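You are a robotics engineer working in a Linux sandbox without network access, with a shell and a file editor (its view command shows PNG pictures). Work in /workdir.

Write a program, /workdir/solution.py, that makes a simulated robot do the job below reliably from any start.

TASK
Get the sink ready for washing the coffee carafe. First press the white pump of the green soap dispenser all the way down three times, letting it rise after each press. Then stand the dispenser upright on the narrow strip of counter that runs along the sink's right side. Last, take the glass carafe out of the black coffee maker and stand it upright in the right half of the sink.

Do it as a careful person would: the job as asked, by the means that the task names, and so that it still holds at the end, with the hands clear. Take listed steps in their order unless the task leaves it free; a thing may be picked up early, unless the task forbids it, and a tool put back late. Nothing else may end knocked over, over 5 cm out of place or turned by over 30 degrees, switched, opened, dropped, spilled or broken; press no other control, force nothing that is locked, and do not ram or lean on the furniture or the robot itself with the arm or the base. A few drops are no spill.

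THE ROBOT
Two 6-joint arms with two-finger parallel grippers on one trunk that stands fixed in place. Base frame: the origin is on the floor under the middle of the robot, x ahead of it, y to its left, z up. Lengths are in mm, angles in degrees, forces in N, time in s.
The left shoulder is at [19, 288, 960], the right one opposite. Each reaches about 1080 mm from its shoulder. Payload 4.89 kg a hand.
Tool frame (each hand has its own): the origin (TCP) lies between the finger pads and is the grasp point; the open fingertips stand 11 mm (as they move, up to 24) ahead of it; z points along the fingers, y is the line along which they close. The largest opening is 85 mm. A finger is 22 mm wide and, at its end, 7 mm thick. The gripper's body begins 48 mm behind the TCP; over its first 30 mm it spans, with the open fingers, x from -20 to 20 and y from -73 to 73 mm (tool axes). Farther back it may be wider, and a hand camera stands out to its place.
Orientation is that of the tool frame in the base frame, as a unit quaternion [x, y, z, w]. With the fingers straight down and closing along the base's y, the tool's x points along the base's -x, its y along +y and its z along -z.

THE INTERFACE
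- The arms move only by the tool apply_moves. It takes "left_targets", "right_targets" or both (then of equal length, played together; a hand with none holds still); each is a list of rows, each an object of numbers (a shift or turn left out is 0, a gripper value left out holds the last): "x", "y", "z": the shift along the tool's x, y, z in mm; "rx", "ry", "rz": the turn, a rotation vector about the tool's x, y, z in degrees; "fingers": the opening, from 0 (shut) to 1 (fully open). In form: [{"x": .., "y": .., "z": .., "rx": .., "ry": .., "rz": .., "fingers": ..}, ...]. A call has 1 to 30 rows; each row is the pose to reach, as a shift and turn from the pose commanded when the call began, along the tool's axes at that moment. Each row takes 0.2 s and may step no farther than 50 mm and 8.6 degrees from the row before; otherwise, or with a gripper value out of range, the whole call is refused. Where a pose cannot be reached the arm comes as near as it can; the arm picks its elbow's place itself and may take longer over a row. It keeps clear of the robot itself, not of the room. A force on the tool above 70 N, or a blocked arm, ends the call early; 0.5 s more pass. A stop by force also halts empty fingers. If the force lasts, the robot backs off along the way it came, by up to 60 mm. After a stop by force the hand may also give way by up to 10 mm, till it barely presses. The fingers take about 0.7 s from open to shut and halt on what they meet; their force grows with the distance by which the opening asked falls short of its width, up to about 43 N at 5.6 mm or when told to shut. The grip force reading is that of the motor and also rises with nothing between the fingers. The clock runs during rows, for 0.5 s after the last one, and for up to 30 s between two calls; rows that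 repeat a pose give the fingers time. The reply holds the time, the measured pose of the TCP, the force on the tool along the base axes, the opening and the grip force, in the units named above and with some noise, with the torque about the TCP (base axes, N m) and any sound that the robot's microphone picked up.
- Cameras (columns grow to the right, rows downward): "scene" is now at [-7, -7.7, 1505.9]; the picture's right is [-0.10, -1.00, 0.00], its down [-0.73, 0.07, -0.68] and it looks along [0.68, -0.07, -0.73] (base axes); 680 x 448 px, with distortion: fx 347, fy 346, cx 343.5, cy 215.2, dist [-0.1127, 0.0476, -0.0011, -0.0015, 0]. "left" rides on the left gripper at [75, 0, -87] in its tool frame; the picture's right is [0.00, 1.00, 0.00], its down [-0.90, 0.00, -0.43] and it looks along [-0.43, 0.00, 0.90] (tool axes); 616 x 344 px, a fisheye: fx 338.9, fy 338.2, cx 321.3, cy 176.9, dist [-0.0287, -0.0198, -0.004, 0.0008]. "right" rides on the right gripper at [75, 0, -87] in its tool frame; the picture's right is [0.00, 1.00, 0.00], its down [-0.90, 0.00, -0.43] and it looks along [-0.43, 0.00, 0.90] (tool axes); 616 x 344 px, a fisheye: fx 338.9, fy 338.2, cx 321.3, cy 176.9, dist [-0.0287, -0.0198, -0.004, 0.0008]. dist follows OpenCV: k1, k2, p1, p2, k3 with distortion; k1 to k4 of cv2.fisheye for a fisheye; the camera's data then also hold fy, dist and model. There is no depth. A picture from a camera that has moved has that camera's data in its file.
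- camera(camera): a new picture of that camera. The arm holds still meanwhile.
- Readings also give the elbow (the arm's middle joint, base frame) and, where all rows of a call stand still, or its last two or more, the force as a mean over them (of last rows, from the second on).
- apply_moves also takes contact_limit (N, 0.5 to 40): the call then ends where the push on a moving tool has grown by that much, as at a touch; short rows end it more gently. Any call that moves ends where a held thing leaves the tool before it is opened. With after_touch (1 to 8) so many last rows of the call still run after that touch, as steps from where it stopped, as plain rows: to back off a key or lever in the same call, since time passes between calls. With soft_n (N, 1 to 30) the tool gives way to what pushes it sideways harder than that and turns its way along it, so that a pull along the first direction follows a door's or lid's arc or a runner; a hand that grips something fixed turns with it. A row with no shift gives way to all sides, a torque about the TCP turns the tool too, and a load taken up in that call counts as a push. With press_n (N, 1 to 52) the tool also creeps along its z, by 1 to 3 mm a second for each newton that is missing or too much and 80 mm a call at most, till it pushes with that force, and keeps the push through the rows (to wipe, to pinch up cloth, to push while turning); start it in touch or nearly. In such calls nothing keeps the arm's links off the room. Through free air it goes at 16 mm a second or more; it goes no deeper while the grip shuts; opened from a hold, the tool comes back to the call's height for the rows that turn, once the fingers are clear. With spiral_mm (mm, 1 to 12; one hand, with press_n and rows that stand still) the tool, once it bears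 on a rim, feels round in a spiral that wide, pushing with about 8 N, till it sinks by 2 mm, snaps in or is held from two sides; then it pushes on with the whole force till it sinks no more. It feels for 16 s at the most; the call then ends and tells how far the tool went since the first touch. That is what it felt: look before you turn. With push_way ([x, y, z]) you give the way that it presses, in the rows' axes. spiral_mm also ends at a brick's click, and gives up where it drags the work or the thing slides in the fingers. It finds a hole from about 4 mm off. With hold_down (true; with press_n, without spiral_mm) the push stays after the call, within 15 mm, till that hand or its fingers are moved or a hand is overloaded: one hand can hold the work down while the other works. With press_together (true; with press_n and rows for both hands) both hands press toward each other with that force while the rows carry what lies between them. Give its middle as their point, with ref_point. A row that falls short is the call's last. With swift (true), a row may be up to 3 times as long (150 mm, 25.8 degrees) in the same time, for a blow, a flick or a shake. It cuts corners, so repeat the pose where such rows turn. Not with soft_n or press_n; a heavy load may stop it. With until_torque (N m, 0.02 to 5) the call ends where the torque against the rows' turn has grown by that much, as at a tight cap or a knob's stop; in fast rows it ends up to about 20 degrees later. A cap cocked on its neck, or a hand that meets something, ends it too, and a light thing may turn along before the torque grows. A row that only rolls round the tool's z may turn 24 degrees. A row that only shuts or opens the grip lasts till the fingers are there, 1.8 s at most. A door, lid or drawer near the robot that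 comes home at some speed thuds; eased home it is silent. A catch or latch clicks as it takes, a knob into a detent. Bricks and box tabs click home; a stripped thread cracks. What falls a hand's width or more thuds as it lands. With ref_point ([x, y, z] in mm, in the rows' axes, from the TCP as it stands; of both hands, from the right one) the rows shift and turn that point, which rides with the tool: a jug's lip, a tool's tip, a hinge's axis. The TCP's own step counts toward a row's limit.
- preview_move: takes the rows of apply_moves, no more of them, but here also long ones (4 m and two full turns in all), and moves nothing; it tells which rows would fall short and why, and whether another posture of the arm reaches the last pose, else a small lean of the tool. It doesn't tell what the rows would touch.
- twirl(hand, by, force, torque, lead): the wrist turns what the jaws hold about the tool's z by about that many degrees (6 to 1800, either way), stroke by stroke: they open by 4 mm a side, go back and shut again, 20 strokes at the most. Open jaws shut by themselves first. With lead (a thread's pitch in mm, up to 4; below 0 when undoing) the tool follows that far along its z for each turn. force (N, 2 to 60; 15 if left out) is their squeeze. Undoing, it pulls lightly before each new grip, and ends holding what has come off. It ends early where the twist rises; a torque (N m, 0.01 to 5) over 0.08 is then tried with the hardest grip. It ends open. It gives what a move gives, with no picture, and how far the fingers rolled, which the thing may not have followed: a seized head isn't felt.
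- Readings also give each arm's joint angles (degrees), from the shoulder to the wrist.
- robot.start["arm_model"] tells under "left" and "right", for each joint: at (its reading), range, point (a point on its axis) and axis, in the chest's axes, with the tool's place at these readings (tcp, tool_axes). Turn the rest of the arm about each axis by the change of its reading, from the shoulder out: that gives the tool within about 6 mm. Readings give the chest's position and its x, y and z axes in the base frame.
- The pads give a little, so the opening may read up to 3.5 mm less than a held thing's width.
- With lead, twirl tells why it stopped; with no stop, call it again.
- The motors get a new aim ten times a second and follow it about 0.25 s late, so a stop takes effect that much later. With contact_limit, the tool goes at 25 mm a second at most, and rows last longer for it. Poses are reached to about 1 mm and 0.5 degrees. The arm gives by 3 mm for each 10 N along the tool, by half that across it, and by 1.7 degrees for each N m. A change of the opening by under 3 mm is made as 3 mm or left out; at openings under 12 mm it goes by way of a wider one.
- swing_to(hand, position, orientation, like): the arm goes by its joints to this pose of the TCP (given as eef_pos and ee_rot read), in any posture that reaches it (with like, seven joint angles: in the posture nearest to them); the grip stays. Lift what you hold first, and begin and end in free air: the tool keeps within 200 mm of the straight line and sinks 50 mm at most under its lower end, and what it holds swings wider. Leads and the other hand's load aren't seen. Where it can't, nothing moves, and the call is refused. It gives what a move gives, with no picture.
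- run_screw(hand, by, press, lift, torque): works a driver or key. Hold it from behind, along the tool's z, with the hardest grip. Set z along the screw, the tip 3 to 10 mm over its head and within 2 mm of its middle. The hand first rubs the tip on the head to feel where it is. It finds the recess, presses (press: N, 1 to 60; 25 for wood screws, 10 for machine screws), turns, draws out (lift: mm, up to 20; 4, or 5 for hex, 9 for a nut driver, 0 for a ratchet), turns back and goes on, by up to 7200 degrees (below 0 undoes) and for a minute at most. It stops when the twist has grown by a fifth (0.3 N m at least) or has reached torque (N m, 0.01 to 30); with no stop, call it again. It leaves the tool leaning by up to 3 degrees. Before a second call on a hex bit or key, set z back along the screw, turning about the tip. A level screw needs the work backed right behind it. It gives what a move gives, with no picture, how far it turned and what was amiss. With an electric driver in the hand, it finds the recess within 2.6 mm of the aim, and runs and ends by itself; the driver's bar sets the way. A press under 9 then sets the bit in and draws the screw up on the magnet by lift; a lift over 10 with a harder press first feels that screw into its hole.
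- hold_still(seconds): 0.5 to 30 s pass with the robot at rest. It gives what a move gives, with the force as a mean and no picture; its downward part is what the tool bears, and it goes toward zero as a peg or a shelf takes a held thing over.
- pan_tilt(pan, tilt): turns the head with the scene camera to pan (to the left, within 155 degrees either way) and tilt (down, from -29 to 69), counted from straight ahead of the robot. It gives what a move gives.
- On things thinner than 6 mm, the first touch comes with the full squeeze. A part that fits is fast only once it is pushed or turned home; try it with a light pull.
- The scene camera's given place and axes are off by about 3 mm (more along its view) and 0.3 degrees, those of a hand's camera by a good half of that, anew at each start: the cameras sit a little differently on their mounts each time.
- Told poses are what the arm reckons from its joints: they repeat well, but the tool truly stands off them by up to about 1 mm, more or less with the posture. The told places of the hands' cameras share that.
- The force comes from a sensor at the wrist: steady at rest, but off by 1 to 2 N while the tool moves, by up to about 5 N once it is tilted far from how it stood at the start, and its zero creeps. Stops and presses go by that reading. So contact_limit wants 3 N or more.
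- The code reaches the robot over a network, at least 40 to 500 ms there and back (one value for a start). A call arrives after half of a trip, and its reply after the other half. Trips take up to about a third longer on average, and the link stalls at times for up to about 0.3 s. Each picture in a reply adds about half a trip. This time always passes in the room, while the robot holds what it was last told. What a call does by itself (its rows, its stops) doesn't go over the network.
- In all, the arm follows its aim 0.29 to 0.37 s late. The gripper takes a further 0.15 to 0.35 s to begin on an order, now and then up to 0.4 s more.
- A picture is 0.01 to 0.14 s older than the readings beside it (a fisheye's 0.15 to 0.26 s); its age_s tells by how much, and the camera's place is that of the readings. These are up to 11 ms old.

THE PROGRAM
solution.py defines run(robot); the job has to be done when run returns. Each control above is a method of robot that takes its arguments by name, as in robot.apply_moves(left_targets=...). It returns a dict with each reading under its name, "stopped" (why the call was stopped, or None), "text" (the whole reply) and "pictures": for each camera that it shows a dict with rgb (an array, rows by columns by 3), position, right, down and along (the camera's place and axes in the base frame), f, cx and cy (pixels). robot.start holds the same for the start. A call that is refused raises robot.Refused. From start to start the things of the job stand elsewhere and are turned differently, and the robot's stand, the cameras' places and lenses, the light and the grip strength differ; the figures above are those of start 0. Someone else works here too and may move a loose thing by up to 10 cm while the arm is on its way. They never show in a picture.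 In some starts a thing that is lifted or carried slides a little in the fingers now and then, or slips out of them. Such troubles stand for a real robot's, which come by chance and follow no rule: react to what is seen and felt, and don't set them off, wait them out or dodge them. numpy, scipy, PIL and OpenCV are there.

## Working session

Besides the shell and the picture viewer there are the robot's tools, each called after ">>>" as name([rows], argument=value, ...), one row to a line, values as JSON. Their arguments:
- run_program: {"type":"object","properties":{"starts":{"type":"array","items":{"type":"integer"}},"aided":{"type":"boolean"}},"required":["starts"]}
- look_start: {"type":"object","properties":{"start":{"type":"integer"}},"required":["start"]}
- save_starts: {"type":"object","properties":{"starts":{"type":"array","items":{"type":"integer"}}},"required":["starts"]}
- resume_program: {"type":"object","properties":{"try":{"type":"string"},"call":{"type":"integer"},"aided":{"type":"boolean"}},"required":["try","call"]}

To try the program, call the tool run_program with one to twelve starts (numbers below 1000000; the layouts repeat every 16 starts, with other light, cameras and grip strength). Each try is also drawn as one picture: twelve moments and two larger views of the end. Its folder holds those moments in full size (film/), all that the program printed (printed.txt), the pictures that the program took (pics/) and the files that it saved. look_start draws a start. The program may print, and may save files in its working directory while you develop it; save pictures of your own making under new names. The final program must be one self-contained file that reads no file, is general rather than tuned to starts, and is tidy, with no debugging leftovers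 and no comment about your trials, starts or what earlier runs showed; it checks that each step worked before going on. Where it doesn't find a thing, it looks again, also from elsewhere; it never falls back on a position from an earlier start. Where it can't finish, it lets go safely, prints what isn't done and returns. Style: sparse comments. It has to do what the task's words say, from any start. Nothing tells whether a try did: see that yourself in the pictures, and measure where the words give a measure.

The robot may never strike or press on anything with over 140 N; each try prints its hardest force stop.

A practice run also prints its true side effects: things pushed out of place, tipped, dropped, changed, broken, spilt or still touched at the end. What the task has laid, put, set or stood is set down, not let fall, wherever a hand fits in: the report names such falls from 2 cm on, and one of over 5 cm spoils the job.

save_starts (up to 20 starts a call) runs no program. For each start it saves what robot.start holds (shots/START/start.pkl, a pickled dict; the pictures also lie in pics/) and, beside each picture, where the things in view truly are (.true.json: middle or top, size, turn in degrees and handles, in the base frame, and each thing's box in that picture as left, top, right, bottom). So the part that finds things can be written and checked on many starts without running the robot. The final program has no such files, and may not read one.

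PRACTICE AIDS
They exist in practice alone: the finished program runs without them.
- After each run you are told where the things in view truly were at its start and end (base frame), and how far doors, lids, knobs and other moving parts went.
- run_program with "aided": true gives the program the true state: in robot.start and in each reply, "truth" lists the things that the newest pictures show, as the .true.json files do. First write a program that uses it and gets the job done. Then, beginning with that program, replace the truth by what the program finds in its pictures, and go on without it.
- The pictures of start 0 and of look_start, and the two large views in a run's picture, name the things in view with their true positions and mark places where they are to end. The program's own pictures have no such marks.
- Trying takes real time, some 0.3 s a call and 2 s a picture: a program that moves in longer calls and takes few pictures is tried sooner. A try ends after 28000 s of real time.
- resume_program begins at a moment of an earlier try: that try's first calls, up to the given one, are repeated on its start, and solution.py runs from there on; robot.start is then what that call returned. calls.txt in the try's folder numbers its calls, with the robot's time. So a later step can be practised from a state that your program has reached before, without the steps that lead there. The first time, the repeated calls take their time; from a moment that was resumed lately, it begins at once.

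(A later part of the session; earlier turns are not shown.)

View /workdir/pics/o.png

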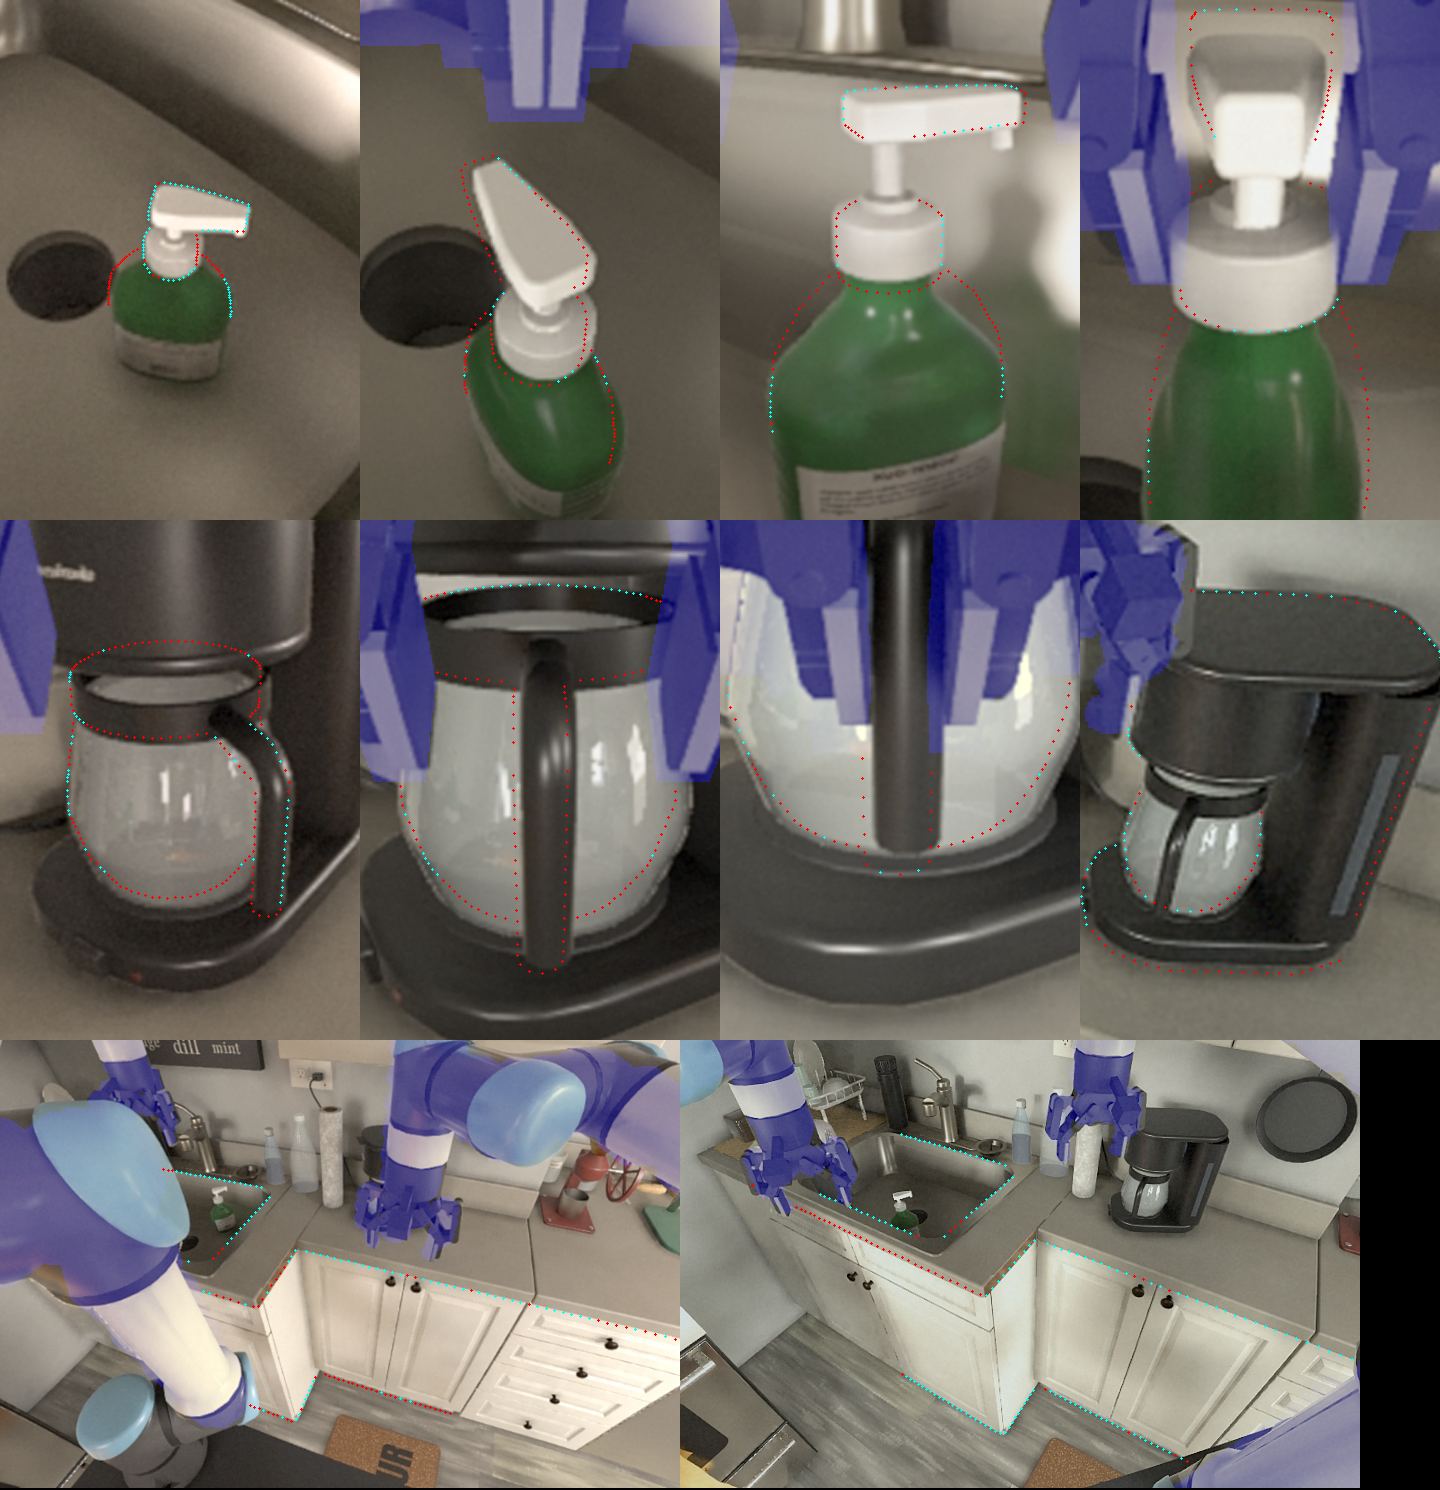

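```bash
cd /workdir/dev; ls -la; cat p1_geom.py
```

```text
total 88
drwxr-xr-x 2 agent agent  4096 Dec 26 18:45 .
drwxr-xr-x 7 agent agent  4096 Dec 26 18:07 ..
-rw-r--r-- 1 agent agent  3537 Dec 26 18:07 base.py
-rw-r--r-- 1 agent agent   529 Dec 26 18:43 dbg.py
-rw-r--r-- 1 agent agent  2147 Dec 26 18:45 dev.py
-rw-r--r-- 1 agent agent  1365 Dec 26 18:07 ex1.py
-rw-r--r-- 1 agent agent  1981 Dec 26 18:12 ex2.py
-rw-r--r-- 1 agent agent  1543 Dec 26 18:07 move0.py
-rw-r--r-- 1 agent agent  2510 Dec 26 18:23 p1_geom.py
-rw-r--r-- 1 agent agent 12096 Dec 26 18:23 p2_plan.py
-rw-r--r-- 1 agent agent 11958 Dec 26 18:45 p3_see.py
-rw-r--r-- 1 agent agent 11643 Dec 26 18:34 p4_aided.py
-rw-r--r-- 1 agent agent  1449 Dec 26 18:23 plantest.py
-rw-r--r-- 1 agent agent   492 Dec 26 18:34 sheet.py
-rw-r--r-- 1 agent agent  2474 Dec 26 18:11 util.py
"""Pump the soap three times, stand the dispenser beside the sink, stand the carafe in the sink.

Lengths are in mm and angles in degrees. A pose is a 4x4 matrix in the base frame.
"""
import itertools

import cv2
import numpy as np
from scipy.spatial.transform import Rotation

UP = np.array([0.0, 0.0, 1.0])


# ---------------------------------------------------------------- poses

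def pose(at=(0, 0, 0), turn=(0, 0, 0)):
    """Poses from places and rotation vectors."""
    at, turn = np.broadcast_arrays(np.asarray(at, float), np.asarray(turn, float))
    T = np.zeros(at.shape[:-1] + (4, 4))
    axes = Rotation.from_rotvec(np.radians(turn).reshape(-1, 3)).as_matrix()
    T[..., :3, :3] = axes.reshape(at.shape[:-1] + (3, 3))
    T[..., :3, 3] = at
    T[..., 3, 3] = 1
    return T


def vec(x, y, z):
    return np.stack(np.broadcast_arrays(x, y, z), -1).astype(float)


def upright(x, y, z, yaw=0.0):
    return pose(vec(x, y, z), vec(0, 0, yaw))


def leaning(azimuth, lean, roll=0.0):
    """Fingers leaning from straight down toward the azimuth; at roll 0 the camera trails."""
    return (pose(turn=vec(0, 0, azimuth)) @ pose(turn=vec(0, 180 - np.asarray(lean), 0))
            @ pose(turn=vec(0, 0, roll)))


def place(T):
    return T[..., :3, 3]


def yaw_of(T):
    return np.degrees(np.arctan2(T[..., 1, 0], T[..., 0, 0]))


def tilt_of(T):
    return np.degrees(np.arccos(np.clip(T[..., 2, 2], -1, 1)))


def turn_of(T):
    turn = Rotation.from_matrix(T[..., :3, :3].reshape(-1, 3, 3)).as_rotvec(degrees=True)
    return turn.reshape(T.shape[:-2] + (3,))


def inverse(T):
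    return np.linalg.inv(T)


def carry(T, points):
    return np.asarray(points, float) @ np.swapaxes(T[..., :3, :3], -1, -2) + T[..., None, :3, 3]


def raised(T, height):
    return pose(vec(0, 0, height)) @ T


def backed(T, distance):
    return T @ pose(vec(0, 0, -np.asarray(distance)))


def between(A, B, fractions):
    D = inverse(A) @ B
    f = np.asarray(fractions, float)[:, None]
    return A[..., None, :, :] @ pose(place(D)[..., None, :] * f, turn_of(D)[..., None, :] * f)


def norm(v):
    return np.sqrt(np.einsum("...i,...i", v, v))


def dot(a, b):
    return np.einsum("...i,...i", a, b)


def apart(A, B):
    D = inverse(A) @ B
    return norm(place(D)), norm(turn_of(D))


def grid(*ranges):
    return np.array(list(itertools.product(*ranges)), float).T


def ring(rx, ry, z, n=24):
    a = np.linspace(0, 2 * np.pi, n, endpoint=False)
    return vec(rx * np.cos(a), ry * np.sin(a), z)
```

```bash
cd /workdir/dev; cat p2_plan.py
```

```text
# ---------------------------------------------------------------- arm and room models

SIDE = {"left": 1.0, "right": -1.0}
JOINT_RANGE = np.array([[-110, 100], [-60, 105], [6, 150], [-20, 215], [22, 158], [-170, 170]])
HAND_CAMERA = pose((75, 0, -87), (0, -25.4, 0))

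# Kitchen frame: origin under the middle of the strip, x toward the wall, y to the left.
COUNTER, SINK_FLOOR, HOT_PLATE = 910.0, 760.0, 942.0
BASIN_MIDDLE, BASIN_HALF = np.array([58.0, 379.0]), np.array([193.0, 289.0])
KEEP_OUT = [
    ((350, -3000, 0), (900, 3000, 2500)),      # wall
    ((25, -3000, 1355), (400, -90, 2500)),     # wall cupboards
    ((20, 680, 1320), (400, 3000, 2500)),
    ((208, -148, 900), (400, -72, 1210)),      # things along the back
    ((250, -80, 900), (400, 160, 1170)),
    ((270, 360, 900), (400, 700, 1175)),
    ((-130, 545, 700), (20, 700, 1035)),       # cutlery holder and dishes
    ((-190, 690, 900), (400, 1200, 1050)),
    ((90, 690, 900), (400, 1200, 1280)),
]
SPOUT = [((300, 400, 1070), (172, 343, 1092), 22), ((168, 341, 1066), (168, 341, 1090), 22)]


def balls(points, radius):
    points = np.asarray(points, float).reshape(-1, 3)
    return np.column_stack([points, np.full(len(points), float(radius))])


DISPENSER_BALLS = np.vstack([balls(grid((-16, 16), [0], (24, 50, 80)).T, 25),
                             balls([0, 0, 120], 17), balls(vec([0, 16, 30], 0, 156), 13)])
CARAFE_BALLS = np.vstack([balls(ring(30, 30, 18, 7), 18), balls(ring(32, 32, 48, 7), 23),
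                          balls(ring(30, 30, 93, 7), 18), balls(vec(92, 0, [35, 65, 97]), 9)])


def fingertip(opening):
    return 24.0 - 13.0 * (opening / 85.0) ** 2.2


def hand_balls(opening):
    y, tip = opening / 2, fingertip(opening)
    finger = np.array([[0, y + 1, tip - 11, 11], [0, y + 5, tip - 30, 12], [0, y + 12, tip - 50, 19],
                       [0, y / 2 + 33, -62, 19], [0, 52, -80, 19], [0, 17, -68, 22]])
    return np.vstack([finger, finger * [1, -1, 1, 1],
                      balls(vec(0, 0, np.arange(-120, -280, -30)), 41),
                      balls(vec([81, -40, -40], 0, [-99, -90, -108]), 20), balls([56, 0, -115], 12)])


def solve_arm(hand, T):
    """Joint angles for tool poses, how far each lies inside its range, and balls round the links."""
    mirror = np.array([1, SIDE[hand], 1])
    foot = np.array([60.0, 420.0, 960.0])
    x, z = T[..., :3, 0] * mirror, T[..., :3, 2] * mirror
    wrist = place(T) * mirror - 242 * z - foot
    span = np.maximum(np.hypot(wrist[..., 0], wrist[..., 1]), 140)
    swing = np.arctan2(wrist[..., 1], wrist[..., 0]) + np.arcsin(134 / span)
    out, side = vec(np.cos(swing), np.sin(swing), 0), vec(-np.sin(swing), np.cos(swing), 0)
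    link = np.cross(z, side)
    sine = norm(link) + 1e-9
    link = link / sine[..., None]
    knuckle = wrist - 100 * link
    r, h = dot(knuckle, out), knuckle[..., 2]
    cosine = (r * r + h * h - 425 ** 2 - 392 ** 2) / (2 * 425 * 392)
    bend = np.arccos(np.clip(cosine, -1, 1))
    lift = np.arctan2(r, h) - np.arctan2(392 * np.sin(bend), 425 + 392 * np.cos(bend))
    pitch = np.arctan2(-link[..., 2], dot(link, out))
    q = np.degrees(np.stack([-swing, lift, bend, lift + bend - pitch, np.arctan2(sine, -dot(z, side)),
                             np.arctan2(dot(np.cross(link, x), z), -dot(link, x))], -1))
    slack = np.minimum(q - JOINT_RANGE[:, 0], JOINT_RANGE[:, 1] - q).min(-1)
    slack = slack - 200 * np.maximum(cosine - 1, 0)
    elbow = 425 * (np.sin(lift)[..., None] * out + np.cos(lift)[..., None] * UP)
    forearm_end = knuckle + 127 * side
    limbs = [(knuckle - 20 * link, wrist - 35 * link, 3, 43), (knuckle + 40 * side, forearm_end + 20 * side, 4, 43),
             (elbow - 7 * side, forearm_end, 8, 47), (elbow - 150 * side, elbow - 15 * side, 3, 64),
             (-138 * side, elbow - 138 * side, 6, 62)]
    centres = [a + (b - a) * f for a, b, n, _ in limbs for f in np.linspace(0, 1, n)]
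    radii = np.array([radius for _, _, n, radius in limbs for _ in range(n)], float)
    return q, slack, (np.stack(centres, -2) + foot) * mirror, radii


def arm_balls(hand, T, opening):
    _, _, centres, radii = solve_arm(hand, T)
    own = hand_balls(opening)
    return np.column_stack([np.vstack([carry(T, own[:, :3]), centres]), np.r_[own[:, 3], radii]])


def corner_gap(*gaps):
    outside = np.sqrt(sum(np.maximum(g, 0) ** 2 for g in gaps))
    return outside + np.minimum(np.maximum.reduce(gaps), 0)


def box_gap(P, low, high):
    return corner_gap(*(np.maximum(low[i] - P[..., i], P[..., i] - high[i]) for i in range(3)))


def rod_gap(P, a, b, radius):
    a, d = np.asarray(a, P.dtype), np.subtract(b, a).astype(P.dtype)
    f = np.clip((P - a) @ d / (d @ d), 0, 1)
    return norm(P - a - f[..., None] * d) - radius


def basin_gap(P):
    """Level distance of kitchen points from the basin's walls, positive inside."""
    d = np.abs(P[..., :2] - BASIN_MIDDLE.astype(P.dtype)) - (BASIN_HALF - 55).astype(P.dtype)
    return 55 - corner_gap(d[..., 0], d[..., 1]) - 0.14 * np.clip(COUNTER - P[..., 2], 0, 150)


def kitchen_gap(P):
    x, y, z = P[..., 0], P[..., 1], P[..., 2]
    beside = np.minimum(corner_gap(-187 - x, -84 - y), 38 - x)
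    gap = corner_gap(np.maximum(beside, basin_gap(P)), z - COUNTER - 3)
    gap = np.minimum(gap, z - SINK_FLOOR)
    for low, high in KEEP_OUT:
        gap = np.minimum(gap, box_gap(P, low, high))
    for rod in SPOUT:
        gap = np.minimum(gap, rod_gap(P, *rod))
    return gap


def machine_gap(P):
    """The coffee maker's frame lies under the hot plate's middle, x to its front."""
    x, y, z = P[..., 0], P[..., 1], P[..., 2]
    plan = corner_gap(np.maximum(x - 15, -80 - x), np.abs(y) - 13) - 62
    gap = corner_gap(plan, np.maximum(np.minimum(z - 32, 160 - z), z - 262))
    return np.minimum(gap, box_gap(P, (-142, -75, 0), (-62, 75, 250)))


class Room:
    """What an arm has to keep clear of."""

    def __init__(self):
        self.kitchen = None
        self.machine = None
        self.things = {}

    def gap(self, P, ignore=()):
        P = P.astype(np.float32)
        gap = rod_gap(P, (-40, 0, 700), (-40, 0, 1540), 95)
        for frame, distance in ((self.kitchen, kitchen_gap), (self.machine, machine_gap)):
            if frame is not None:
                gap = np.minimum(gap, distance(carry(inverse(frame), P).astype(np.float32)))
        for name, solid in self.things.items():
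            if name not in ignore:
                centres = solid[:, :3].astype(np.float32)
                squares = dot(P, P)[..., None] - 2 * P @ centres.T + dot(centres, centres)
                gap = np.minimum(gap, (np.sqrt(np.abs(squares)) - solid[:, 3].astype(np.float32)).min(-1))
        return gap

    def put(self, name, T, solid):
        self.things[name] = np.column_stack([carry(T, solid[:, :3]), solid[:, 3]])

    def clearance(self, hand, T, opening, load=None, ignore=()):
        """For tool poses: the arm's least gap to the room, and the joints' slack."""
        _, slack, centres, radii = solve_arm(hand, T)
        own = hand_balls(opening) if load is None else np.vstack([hand_balls(opening), load])
        gap = np.full(slack.shape, -100.0)
        live = slack > -25
        P = np.concatenate([carry(T[live], own[:, :3]), centres[live]], -2)
        gap[live] = (self.gap(P, (hand, *ignore)) - np.r_[own[:, 3], radii]).min(-1, initial=500)
        return gap, slack

    def merit(self, hand, poses, opening, load=None, ignore=(), enough=30):
        """Above zero where all of the poses can be taken; higher is roomier."""
        worst = np.inf
        for T in poses:
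            gap, slack = self.clearance(hand, T, opening, load, ignore)
            worst = np.minimum(worst, np.minimum(np.minimum(gap, 1.5 * slack), enough))
        return worst

    def route(self, hand, start, goal, opening, load=None, ignore=(), drop=None):
        """Tool poses from start to goal round the room's things, or None. The tool turns
        only about the vertical on the way if start and goal allow that."""
        rng = np.random.default_rng(0)
        steps = np.linspace(0, 1, 9)[1:]
        straight = between(start, goal, [0.25, 0.5, 0.75])

        def paths(offsets):
            vias = pose(turn=vec(0, 0, offsets[..., 3])) @ straight
            vias[..., :3, 3] = place(straight) + offsets[..., :3]
            first, last = (np.broadcast_to(T, (len(vias), 1, 4, 4)) for T in (start, goal))
            return np.concatenate([first, vias, last], 1)

        def rate(corners, fractions):
            T = between(corners[:, :-1], corners[:, 1:], fractions).reshape(len(corners), -1, 4, 4)
            gap, slack = self.clearance(hand, T, opening, load, ignore)
            roll = solve_arm(hand, np.concatenate([corners[:, :1], T], 1))[0][..., 5]
            wraps = np.abs(np.diff(roll, axis=1)).max(1) > 120
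            distance, angle = apart(corners[:, :-1], corners[:, 1:])
            tight = np.maximum(45 - gap, 0) ** 2 / 4 + np.maximum(8 - slack, 0) ** 2 * 3
            tight += 60 * np.maximum(6 - gap, 0) + (drop(T) if drop else 0)
            leg = np.hypot(distance, 3 * angle)
            cost = (tight.reshape(*leg.shape, -1).mean(-1) * (leg + 30)).sum(1) / 60 + leg.sum(1)
            return cost + 1e5 * wraps, (gap.min(1) > 0) & (slack.min(1) > -4) & ~wraps

        best = np.zeros((3, 4))
        spread = np.array([70, 70, 70, 25.0])
        for attempt in range(3):
            for scale in (1.5, 1.0, 0.7, 0.5, 0.35, 0.25, 0.15, 0.1):
                noise = rng.normal(size=(60, 3, 4)) * (rng.random((60, 3, 1)) < 0.6)
                noise += rng.normal(size=(60, 1, 4)) * (rng.random((60, 1, 4)) < 0.4)
                offsets = np.concatenate([best[None], best + noise * spread * scale])
                best = offsets[rate(paths(offsets), steps)[0].argmin()]
            corners = paths(best[None])
            if rate(corners, np.linspace(0, 1, 25)[1:])[1][0]:
                return list(corners[0, 1:])
            spread = spread * [1.3, 1.3, 1.3, 2.5]
        return None


# ---------------------------------------------------------------- grips

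PUMP_TOP, PUMP_TRAVEL = 165.0, 13.0
COLLAR_WIDTH, HANDLE_WIDTH = 30.0, 13.0
HEAD_OUTLINE = np.array([(-10, 9), (-7, 11), (4, 11), (22, 8.5), (39, 5.5)])


def collar_grips():
    """Tool poses in the dispenser's frame, their lean, and the gap they leave to pump and shoulder."""
    azimuth, lean, roll, back = grid(range(0, 360, 10), range(0, 61, 5), (0, 180), (0, 5))
    keep = (lean >= 40) | (back == 0)
    azimuth, lean, roll, back = azimuth[keep], lean[keep], roll[keep], back[keep]
    tip = fingertip(COLLAR_WIDTH)
    behind = back + 11 * np.maximum(1 - lean / 30, 0)
    corner = vec(-behind * np.cos(np.radians(azimuth)), -behind * np.sin(np.radians(azimuth)), 116)
    G = pose(corner) @ leaning(azimuth, lean) @ pose((-11, 0, -tip)) @ pose(turn=vec(0, 0, roll))
    x = np.linspace(-10, 39, 15)
    y = np.interp(x, *HEAD_OUTLINE.T)
    head = np.vstack([vec(x, s * y, z) for s in (1, -1) for z in (154, 160, 165)] + [[37, 0, 148]])
    P = np.abs(carry(inverse(G), head)) * [1, 1, 0] + carry(inverse(G), head) * UP
    side = COLLAR_WIDTH / 2 - P[..., 1]
    pads = corner_gap(P[..., 0] - 11, side, P[..., 2] - tip)
    links = corner_gap(P[..., 0] - 19, side, P[..., 2] - tip + 38)
    palm = corner_gap(P[..., 0] - 20, P[..., 2] + 46)
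    fit = np.minimum(np.minimum(pads, links), palm).min(-1) - 0.2 * back
    return G[fit > -1], lean[fit > -1], fit[fit > -1]


def handle_grips():
    """Tool poses in the carafe's frame (x toward the handle) and their lean."""
    azimuth, lean, roll = grid((180,), range(25, 61, 5), (0, 180))
    return pose((92, 0, 72)) @ leaning(azimuth, lean, roll) @ pose((0, 0, -5)), lean


def pump_touches():
    """Tool poses, seen from the point that the shut fingers' lowest edge touches, and their lean."""
    azimuth, lean, roll = grid(range(0, 360, 15), range(0, 56, 5), (0, 180))
    edge = np.where(lean > 0, 11.0, 0.0)
    return leaning(azimuth, lean) @ pose(vec(-edge, 0, -fingertip(0))) @ pose(turn=vec(0, 0, roll)), lean
```

```bash
cd /workdir/dev; cat p3_see.py
```

```text
# ---------------------------------------------------------------- seeing

LIGHT, GREEN = 0, 1


class View:
    """A picture with its camera, its lightness and greenness, and what the robot hides in it."""

    def __init__(self, picture):
        self.picture = picture
        self.position = np.asarray(picture["position"], float)
        self.axes = np.array([picture[k] for k in ("right", "down", "along")], float)
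        rgb = cv2.GaussianBlur(picture["rgb"].astype(np.float32), (0, 0), 0.6)
        r, g, b = np.moveaxis(rgb, -1, 0)
        self.layers = [np.log(rgb.mean(-1) + 15), 3 * (g - (r + b) / 2) / (r + g + b + 30)]
        self.hidden = np.zeros(rgb.shape[:2], np.uint8)
        self.slopes = {}

    def project(self, P):
        x, y, z = np.moveaxis((P - self.position) @ self.axes.T, -1, 0)
        k = self.picture["dist"]
        if self.picture["model"] == "fisheye":
            r = np.hypot(x, y) + 1e-9
            t = np.arctan2(r, z)
            s = t * t
            gain = t * (1 + s * (k[0] + s * (k[1] + s * (k[2] + s * k[3])))) / r
            x, y, ahead = x * gain, y * gain, t < 1.2
        else:
            x, y = x / np.maximum(z, 1), y / np.maximum(z, 1)
            s = x * x + y * y
            gain = 1 + s * (k[0] + s * (k[1] + s * k[4]))
            x, y = (x * gain + 2 * k[2] * x * y + k[3] * (s + 2 * x * x),
                    y * gain + 2 * k[3] * x * y + k[2] * (s + 2 * y * y))
            ahead = (z > 1) & (s < 2.6)
        pixels = np.stack([self.picture["f"] * x + self.picture["cx"],
                           self.picture["fy"] * y + self.picture["cy"]], -1)
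        return np.where(ahead[..., None], pixels, -1e3)

    def hide_hull(self, P):
        pixels = self.project(P)
        pixels = pixels[pixels[:, 0] > -1e3]
        if len(pixels) > 2:
            cv2.fillConvexPoly(self.hidden, cv2.convexHull(pixels.astype(np.int32)), 1)

    def hide_fingers(self, tool, opening):
        y, tip = opening / 2 - 1, fingertip(opening)
        for x, ys, zs in ((12, (y, y + 10), (tip - 38, tip + 1)), (12, (y, y + 16), (tip - 38, tip - 18)),
                          (20, (y, y + 34), (-60, tip - 36))):
            for side in (1, -1):
                self.hide_hull(carry(tool, grid((-x, x), ys, zs).T * [1, side, 1]))

    def hide_balls(self, solid):
        across = ring(1, 1, 0, 10) @ self.axes
        for ball in solid:
            self.hide_hull(ball[:3] + ball[3] * across)

    def read(self, image, pixels):
        flat = pixels.reshape(-1, 2).astype(np.float32)
        rows = np.resize(flat, (-(-len(flat) // 512), 512, 2))
        values = cv2.remap(image, rows, None, cv2.INTER_LINEAR)
        return values.reshape(-1, *image.shape[2:])[:len(flat)].reshape(pixels.shape[:-1] + image.shape[2:])

    def shows(self, pixels):
        free = (1 - self.hidden).astype(np.float32)
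        free[:2], free[-2:], free[:, :2], free[:, -2:] = 0, 0, 0, 0
        return self.read(free, pixels) > 0.9

    def step(self, pixels, normals, layer, blur):
        """How much the given layers rise across an edge with these normals."""
        if blur not in self.slopes:
            smooth = [cv2.GaussianBlur(image, (0, 0), blur) for image in self.layers]
            slopes = np.dstack([cv2.Sobel(image, -1, dx, 1 - dx) for image in smooth for dx in (1, 0)])
            self.slopes[blur] = slopes * np.float32(np.hypot(blur, 1.2) * 2.5 / 8)
        slope = self.read(self.slopes[blur], pixels)
        slope = np.where((layer == LIGHT)[..., None], slope[..., :2], slope[..., 2:])
        rise = dot(slope, normals)
        return rise * rise ** 2 / (dot(slope, slope) + 1e-6)

    def edges(self, P, along):
        """Pixels of edge points, and normals toward the edges' left."""
        pixels = self.project(P)
        d = self.project(P + along) - pixels
        return pixels, d[..., ::-1] * [1, -1] / (norm(d)[..., None] + 1e-9)


class Lines:
    """Straight edges, each lighter on its left."""

    def __init__(self, lines, spacing):
        ends = np.array(lines, float)
        counts = (norm(ends[:, 1] - ends[:, 0]) / spacing).astype(int)
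        self.points = np.vstack([np.linspace(a, b, n) for (a, b), n in zip(ends, counts)])
        along = np.repeat(ends[:, 1] - ends[:, 0], counts, 0)
        self.along = along / norm(along)[:, None]

    def outline(self, T, view):
        return self.points, self.along, np.full(len(self.points), LIGHT)


class Shape:
    """Convex parts as (corners, layer, sign of the part against its ground, parts that cover its rim)."""

    def __init__(self, spacing, lowest=-1.0, **parts):
        self.spacing, self.lowest, self.parts = spacing, lowest, parts

    def outline(self, T, view):
        pixels = {name: view.project(carry(T, part[0])).astype(np.float32) for name, part in self.parts.items()}
        hulls = {name: cv2.convexHull(p, returnPoints=False)[:, 0] for name, p in pixels.items()}
        found = [(np.zeros((0, 3)), np.zeros((0, 3)), np.zeros(0, int))]
        for name, (corners, layer, sign, covers) in self.parts.items():
            if not sign or len(hulls[name]) < 3:
                continue
            loop = corners[np.r_[hulls[name], hulls[name][0]]]
            sides = np.diff(loop, axis=0)
            marks = np.r_[0, np.cumsum(norm(sides))]
            at = np.arange(self.spacing / 2, marks[-1], self.spacing)
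            i = np.searchsorted(marks, at) - 1
            along = sides[i] / norm(sides[i])[:, None]
            P = loop[i] + along * (at - marks[i])[:, None]
            keep, seen = P[:, 2] > self.lowest, view.project(carry(T, P))
            for other in covers:
                hull = pixels[other][hulls[other]]
                keep &= np.array([cv2.pointPolygonTest(hull, tuple(p), True) < -2 for p in seen])
            found.append((P[keep], -sign * along[keep], np.full(keep.sum(), layer)))
        return tuple(np.concatenate(column) for column in zip(*found))


def lathe(*profile):
    return np.vstack([ring(*level) for level in profile])


def slab(outline, *heights):
    x, y = np.transpose(outline)
    return np.vstack([vec(x, side * y, z) for side in (1, -1) for z in heights])


KITCHEN = Lines([((-187, -70, 882), (-187, 800, 882)), ((30, -80, 880), (-180, -80, 880)),
                 ((40, -1100, 876), (40, -110, 876)), ((210, 95, 912), (-100, 95, 912)),
                 ((-133, 150, 912), (-133, 520, 912)), ((257, 150, 912), (257, 580, 912)),
                 ((-172, 400, 112), (-172, -70, 112)), ((-150, -80, 88), (50, -80, 88)),
                 ((55, -130, 135), (55, -680, 135))], 20)

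DISPENSER = Shape(
    3, 62,
    head=(slab(HEAD_OUTLINE, 165, 156), LIGHT, 1, ("stem", "collar")),
    stem=(lathe((4, 4, 156), (7, 7, 132)), LIGHT, 0, ()),
    collar=(lathe((15, 15, 114), (15, 15, 130), (13, 13, 132)), LIGHT, 1, ("head", "stem")),
    body=(lathe((36, 23, 0), (39, 25, 10), (39, 25, 70), (36, 23, 88), (28, 19, 102), (15, 14, 114)),
          GREEN, 1, ("head", "stem", "collar")))

GLASS = lathe((38, 38, 0), (48, 48, 16), (54, 54, 38), (53, 53, 55), (45, 45, 95))
BAND = lathe((46.5, 46.5, 95), (46.5, 46.5, 111))
CARAFE = Shape(
    4,
    bar=(lathe((6.5, 6.5, 28), (6.5, 6.5, 92)) + [92, 0, 0], LIGHT, -1, ("bridge",)),
    bridge=(np.vstack([ring(6.5, 6.5, 0, 12)[:, [2, 0, 1]] + [x, 0, z] for x, z in ((46, 104), (82, 100), (92, 92))]),
            LIGHT, -1, ("bar", "band")),
    band=(BAND, LIGHT, -1, ("bar", "bridge")),
    glass=(GLASS, LIGHT, 1, ("bar", "bridge", "band")))

MACHINE_PLAN = np.array([(77, 20), (60, 55), (20, 75), (-90, 75), (-130, 55), (-141, 20)])
MACHINE = Shape(
    10,
    top=(slab(MACHINE_PLAN, 255, 243), LIGHT, -1, ("basket", "column")),
    basket=(lathe((66, 66, 165), (68, 68, 243)), LIGHT, -1, ("top", "column", "band")),
    column=(slab([(-62, 72), *MACHINE_PLAN[3:]], 10, 243), LIGHT, -1, ("top", "basket", "base", "glass", "band")),
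    base=(slab(MACHINE_PLAN, 0, 28), LIGHT, -1, ("column", "glass")),
    band=(BAND + [0, 0, 32], LIGHT, 0, ()),
    glass=(GLASS + [0, 0, 32], LIGHT, 1, ("band", "basket")))


def likeness(view, outline, poses, blur):
    """How well the picture's edges bear out an outline at each of the poses."""
    P, along, layer = outline
    if not len(P):
        return np.zeros(len(poses))
    pixels, normals = view.edges(carry(poses, P), along @ np.swapaxes(poses[:, :3, :3], 1, 2))
    seen = view.shows(pixels)
    rise = np.tanh(view.step(pixels, normals, layer, blur) / 0.3)
    return (rise * seen).sum(1) / np.maximum(seen.sum(1), 0.6 * len(P))


def matches(view, outline, T, reach):
    """For the outline's points in view: the nearest edge's offset in pixels, and its strength."""
    P, along, layer = outline
    pixels, normals = view.edges(carry(T, P), along @ T[:3, :3].T)
    seen = view.shows(pixels) if len(P) else np.zeros(0, bool)
    if not seen.any():
        return P[seen], normals[seen], np.zeros(0), np.zeros(0)
    P, pixels, normals, layer = P[seen], pixels[seen], normals[seen], layer[seen]
    offsets = np.arange(-reach, reach + 0.1, 0.25)
    rise = view.step(pixels[:, None] + normals[:, None] * offsets[:, None], normals[:, None], layer[:, None], 0.7)
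    peak = np.zeros(rise.shape, bool)
    peak[:, 1:-1] = (rise[:, 1:-1] >= rise[:, :-2]) & (rise[:, 1:-1] > rise[:, 2:])
    rise = np.where(peak, np.maximum(rise, 0), 0)
    best = (np.sqrt(rise) * np.exp(-0.5 * (offsets / reach) ** 2)).argmax(1)
    return P, normals, offsets[best], np.tanh((rise[np.arange(len(P)), best] / 0.16) ** 2)


STANDING = (30, 30, 0, 0, 0, 20)


def refine(model, views, T, loose=STANDING, reaches=(8, 5, 4, 3, 2.5, 2.5), pivot=(0, 0, 0)):
    """Fits a pose to the edges; loose tells how far it may shift and turn about the pivot,
    in its own axes. Gives the pose and the share of the outline that was found."""
    loose, change = np.array(loose, float), np.zeros(6)
    free = np.flatnonzero(loose)
    centre = pose(pivot)

    def moved(c):
        return T @ centre @ pose(c[..., :3], c[..., 3:]) @ inverse(centre)

    for reach in reaches:
        now, nudged = moved(change), moved(change + 0.1 * np.eye(6)[free])
        slopes, offsets, strengths = [], [], []
        for view in views:
            P, normals, offset, strength = matches(view, model.outline(now, view), now, reach)
            shift = view.project(carry(nudged, P)) - view.project(carry(now, P))
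            slopes.append(dot(shift, normals).T / 0.1)
            offsets.append(offset)
            strengths.append(strength)
        J, offset, strength = np.vstack(slopes), np.concatenate(offsets), np.concatenate(strengths)
        if len(offset) < 12:
            return T, 0.0
        prior, step = 4 / loose[free] ** 2, np.zeros(len(free))
        for _ in range(5):
            weight = strength / (1 + ((offset - J @ step) / (0.4 * reach)) ** 2)
            step = np.linalg.solve(J.T * weight @ J + np.diag(prior), J.T * weight @ offset - prior * change[free])
        change[free] += step
    return moved(change), float(np.mean(strength * (np.abs(offset - J @ step) < 1.5)))


def search(model, views, groups, blur, tries=8, apart_by=(25, 25), loose=STANDING):
    """The best fit from groups of trial poses; the poses of a group look much alike."""
    poses = np.concatenate(groups)
    scores = np.concatenate([sum(likeness(view, model.outline(group[len(group) // 2], view), group, blur)
                                 for view in views) for group in groups])
    fits = []
    for _ in range(tries):
        first = poses[scores.argmax()]
        fits.append(refine(model, views, first, loose, reaches=(3 * blur, 2 * blur, 4, 3, 2.5)))
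        near = norm(place(poses) - place(first)) < apart_by[0]
        alike = np.einsum("nij,ij->n", poses[:, :3, :3], first[:3, :3]) > 1 + 2 * np.cos(np.radians(apart_by[1]))
        scores[near & alike] = -np.inf
    return refine(model, views, max(fits, key=lambda fit: fit[1])[0], loose, reaches=(3, 2.5, 2.5))
```

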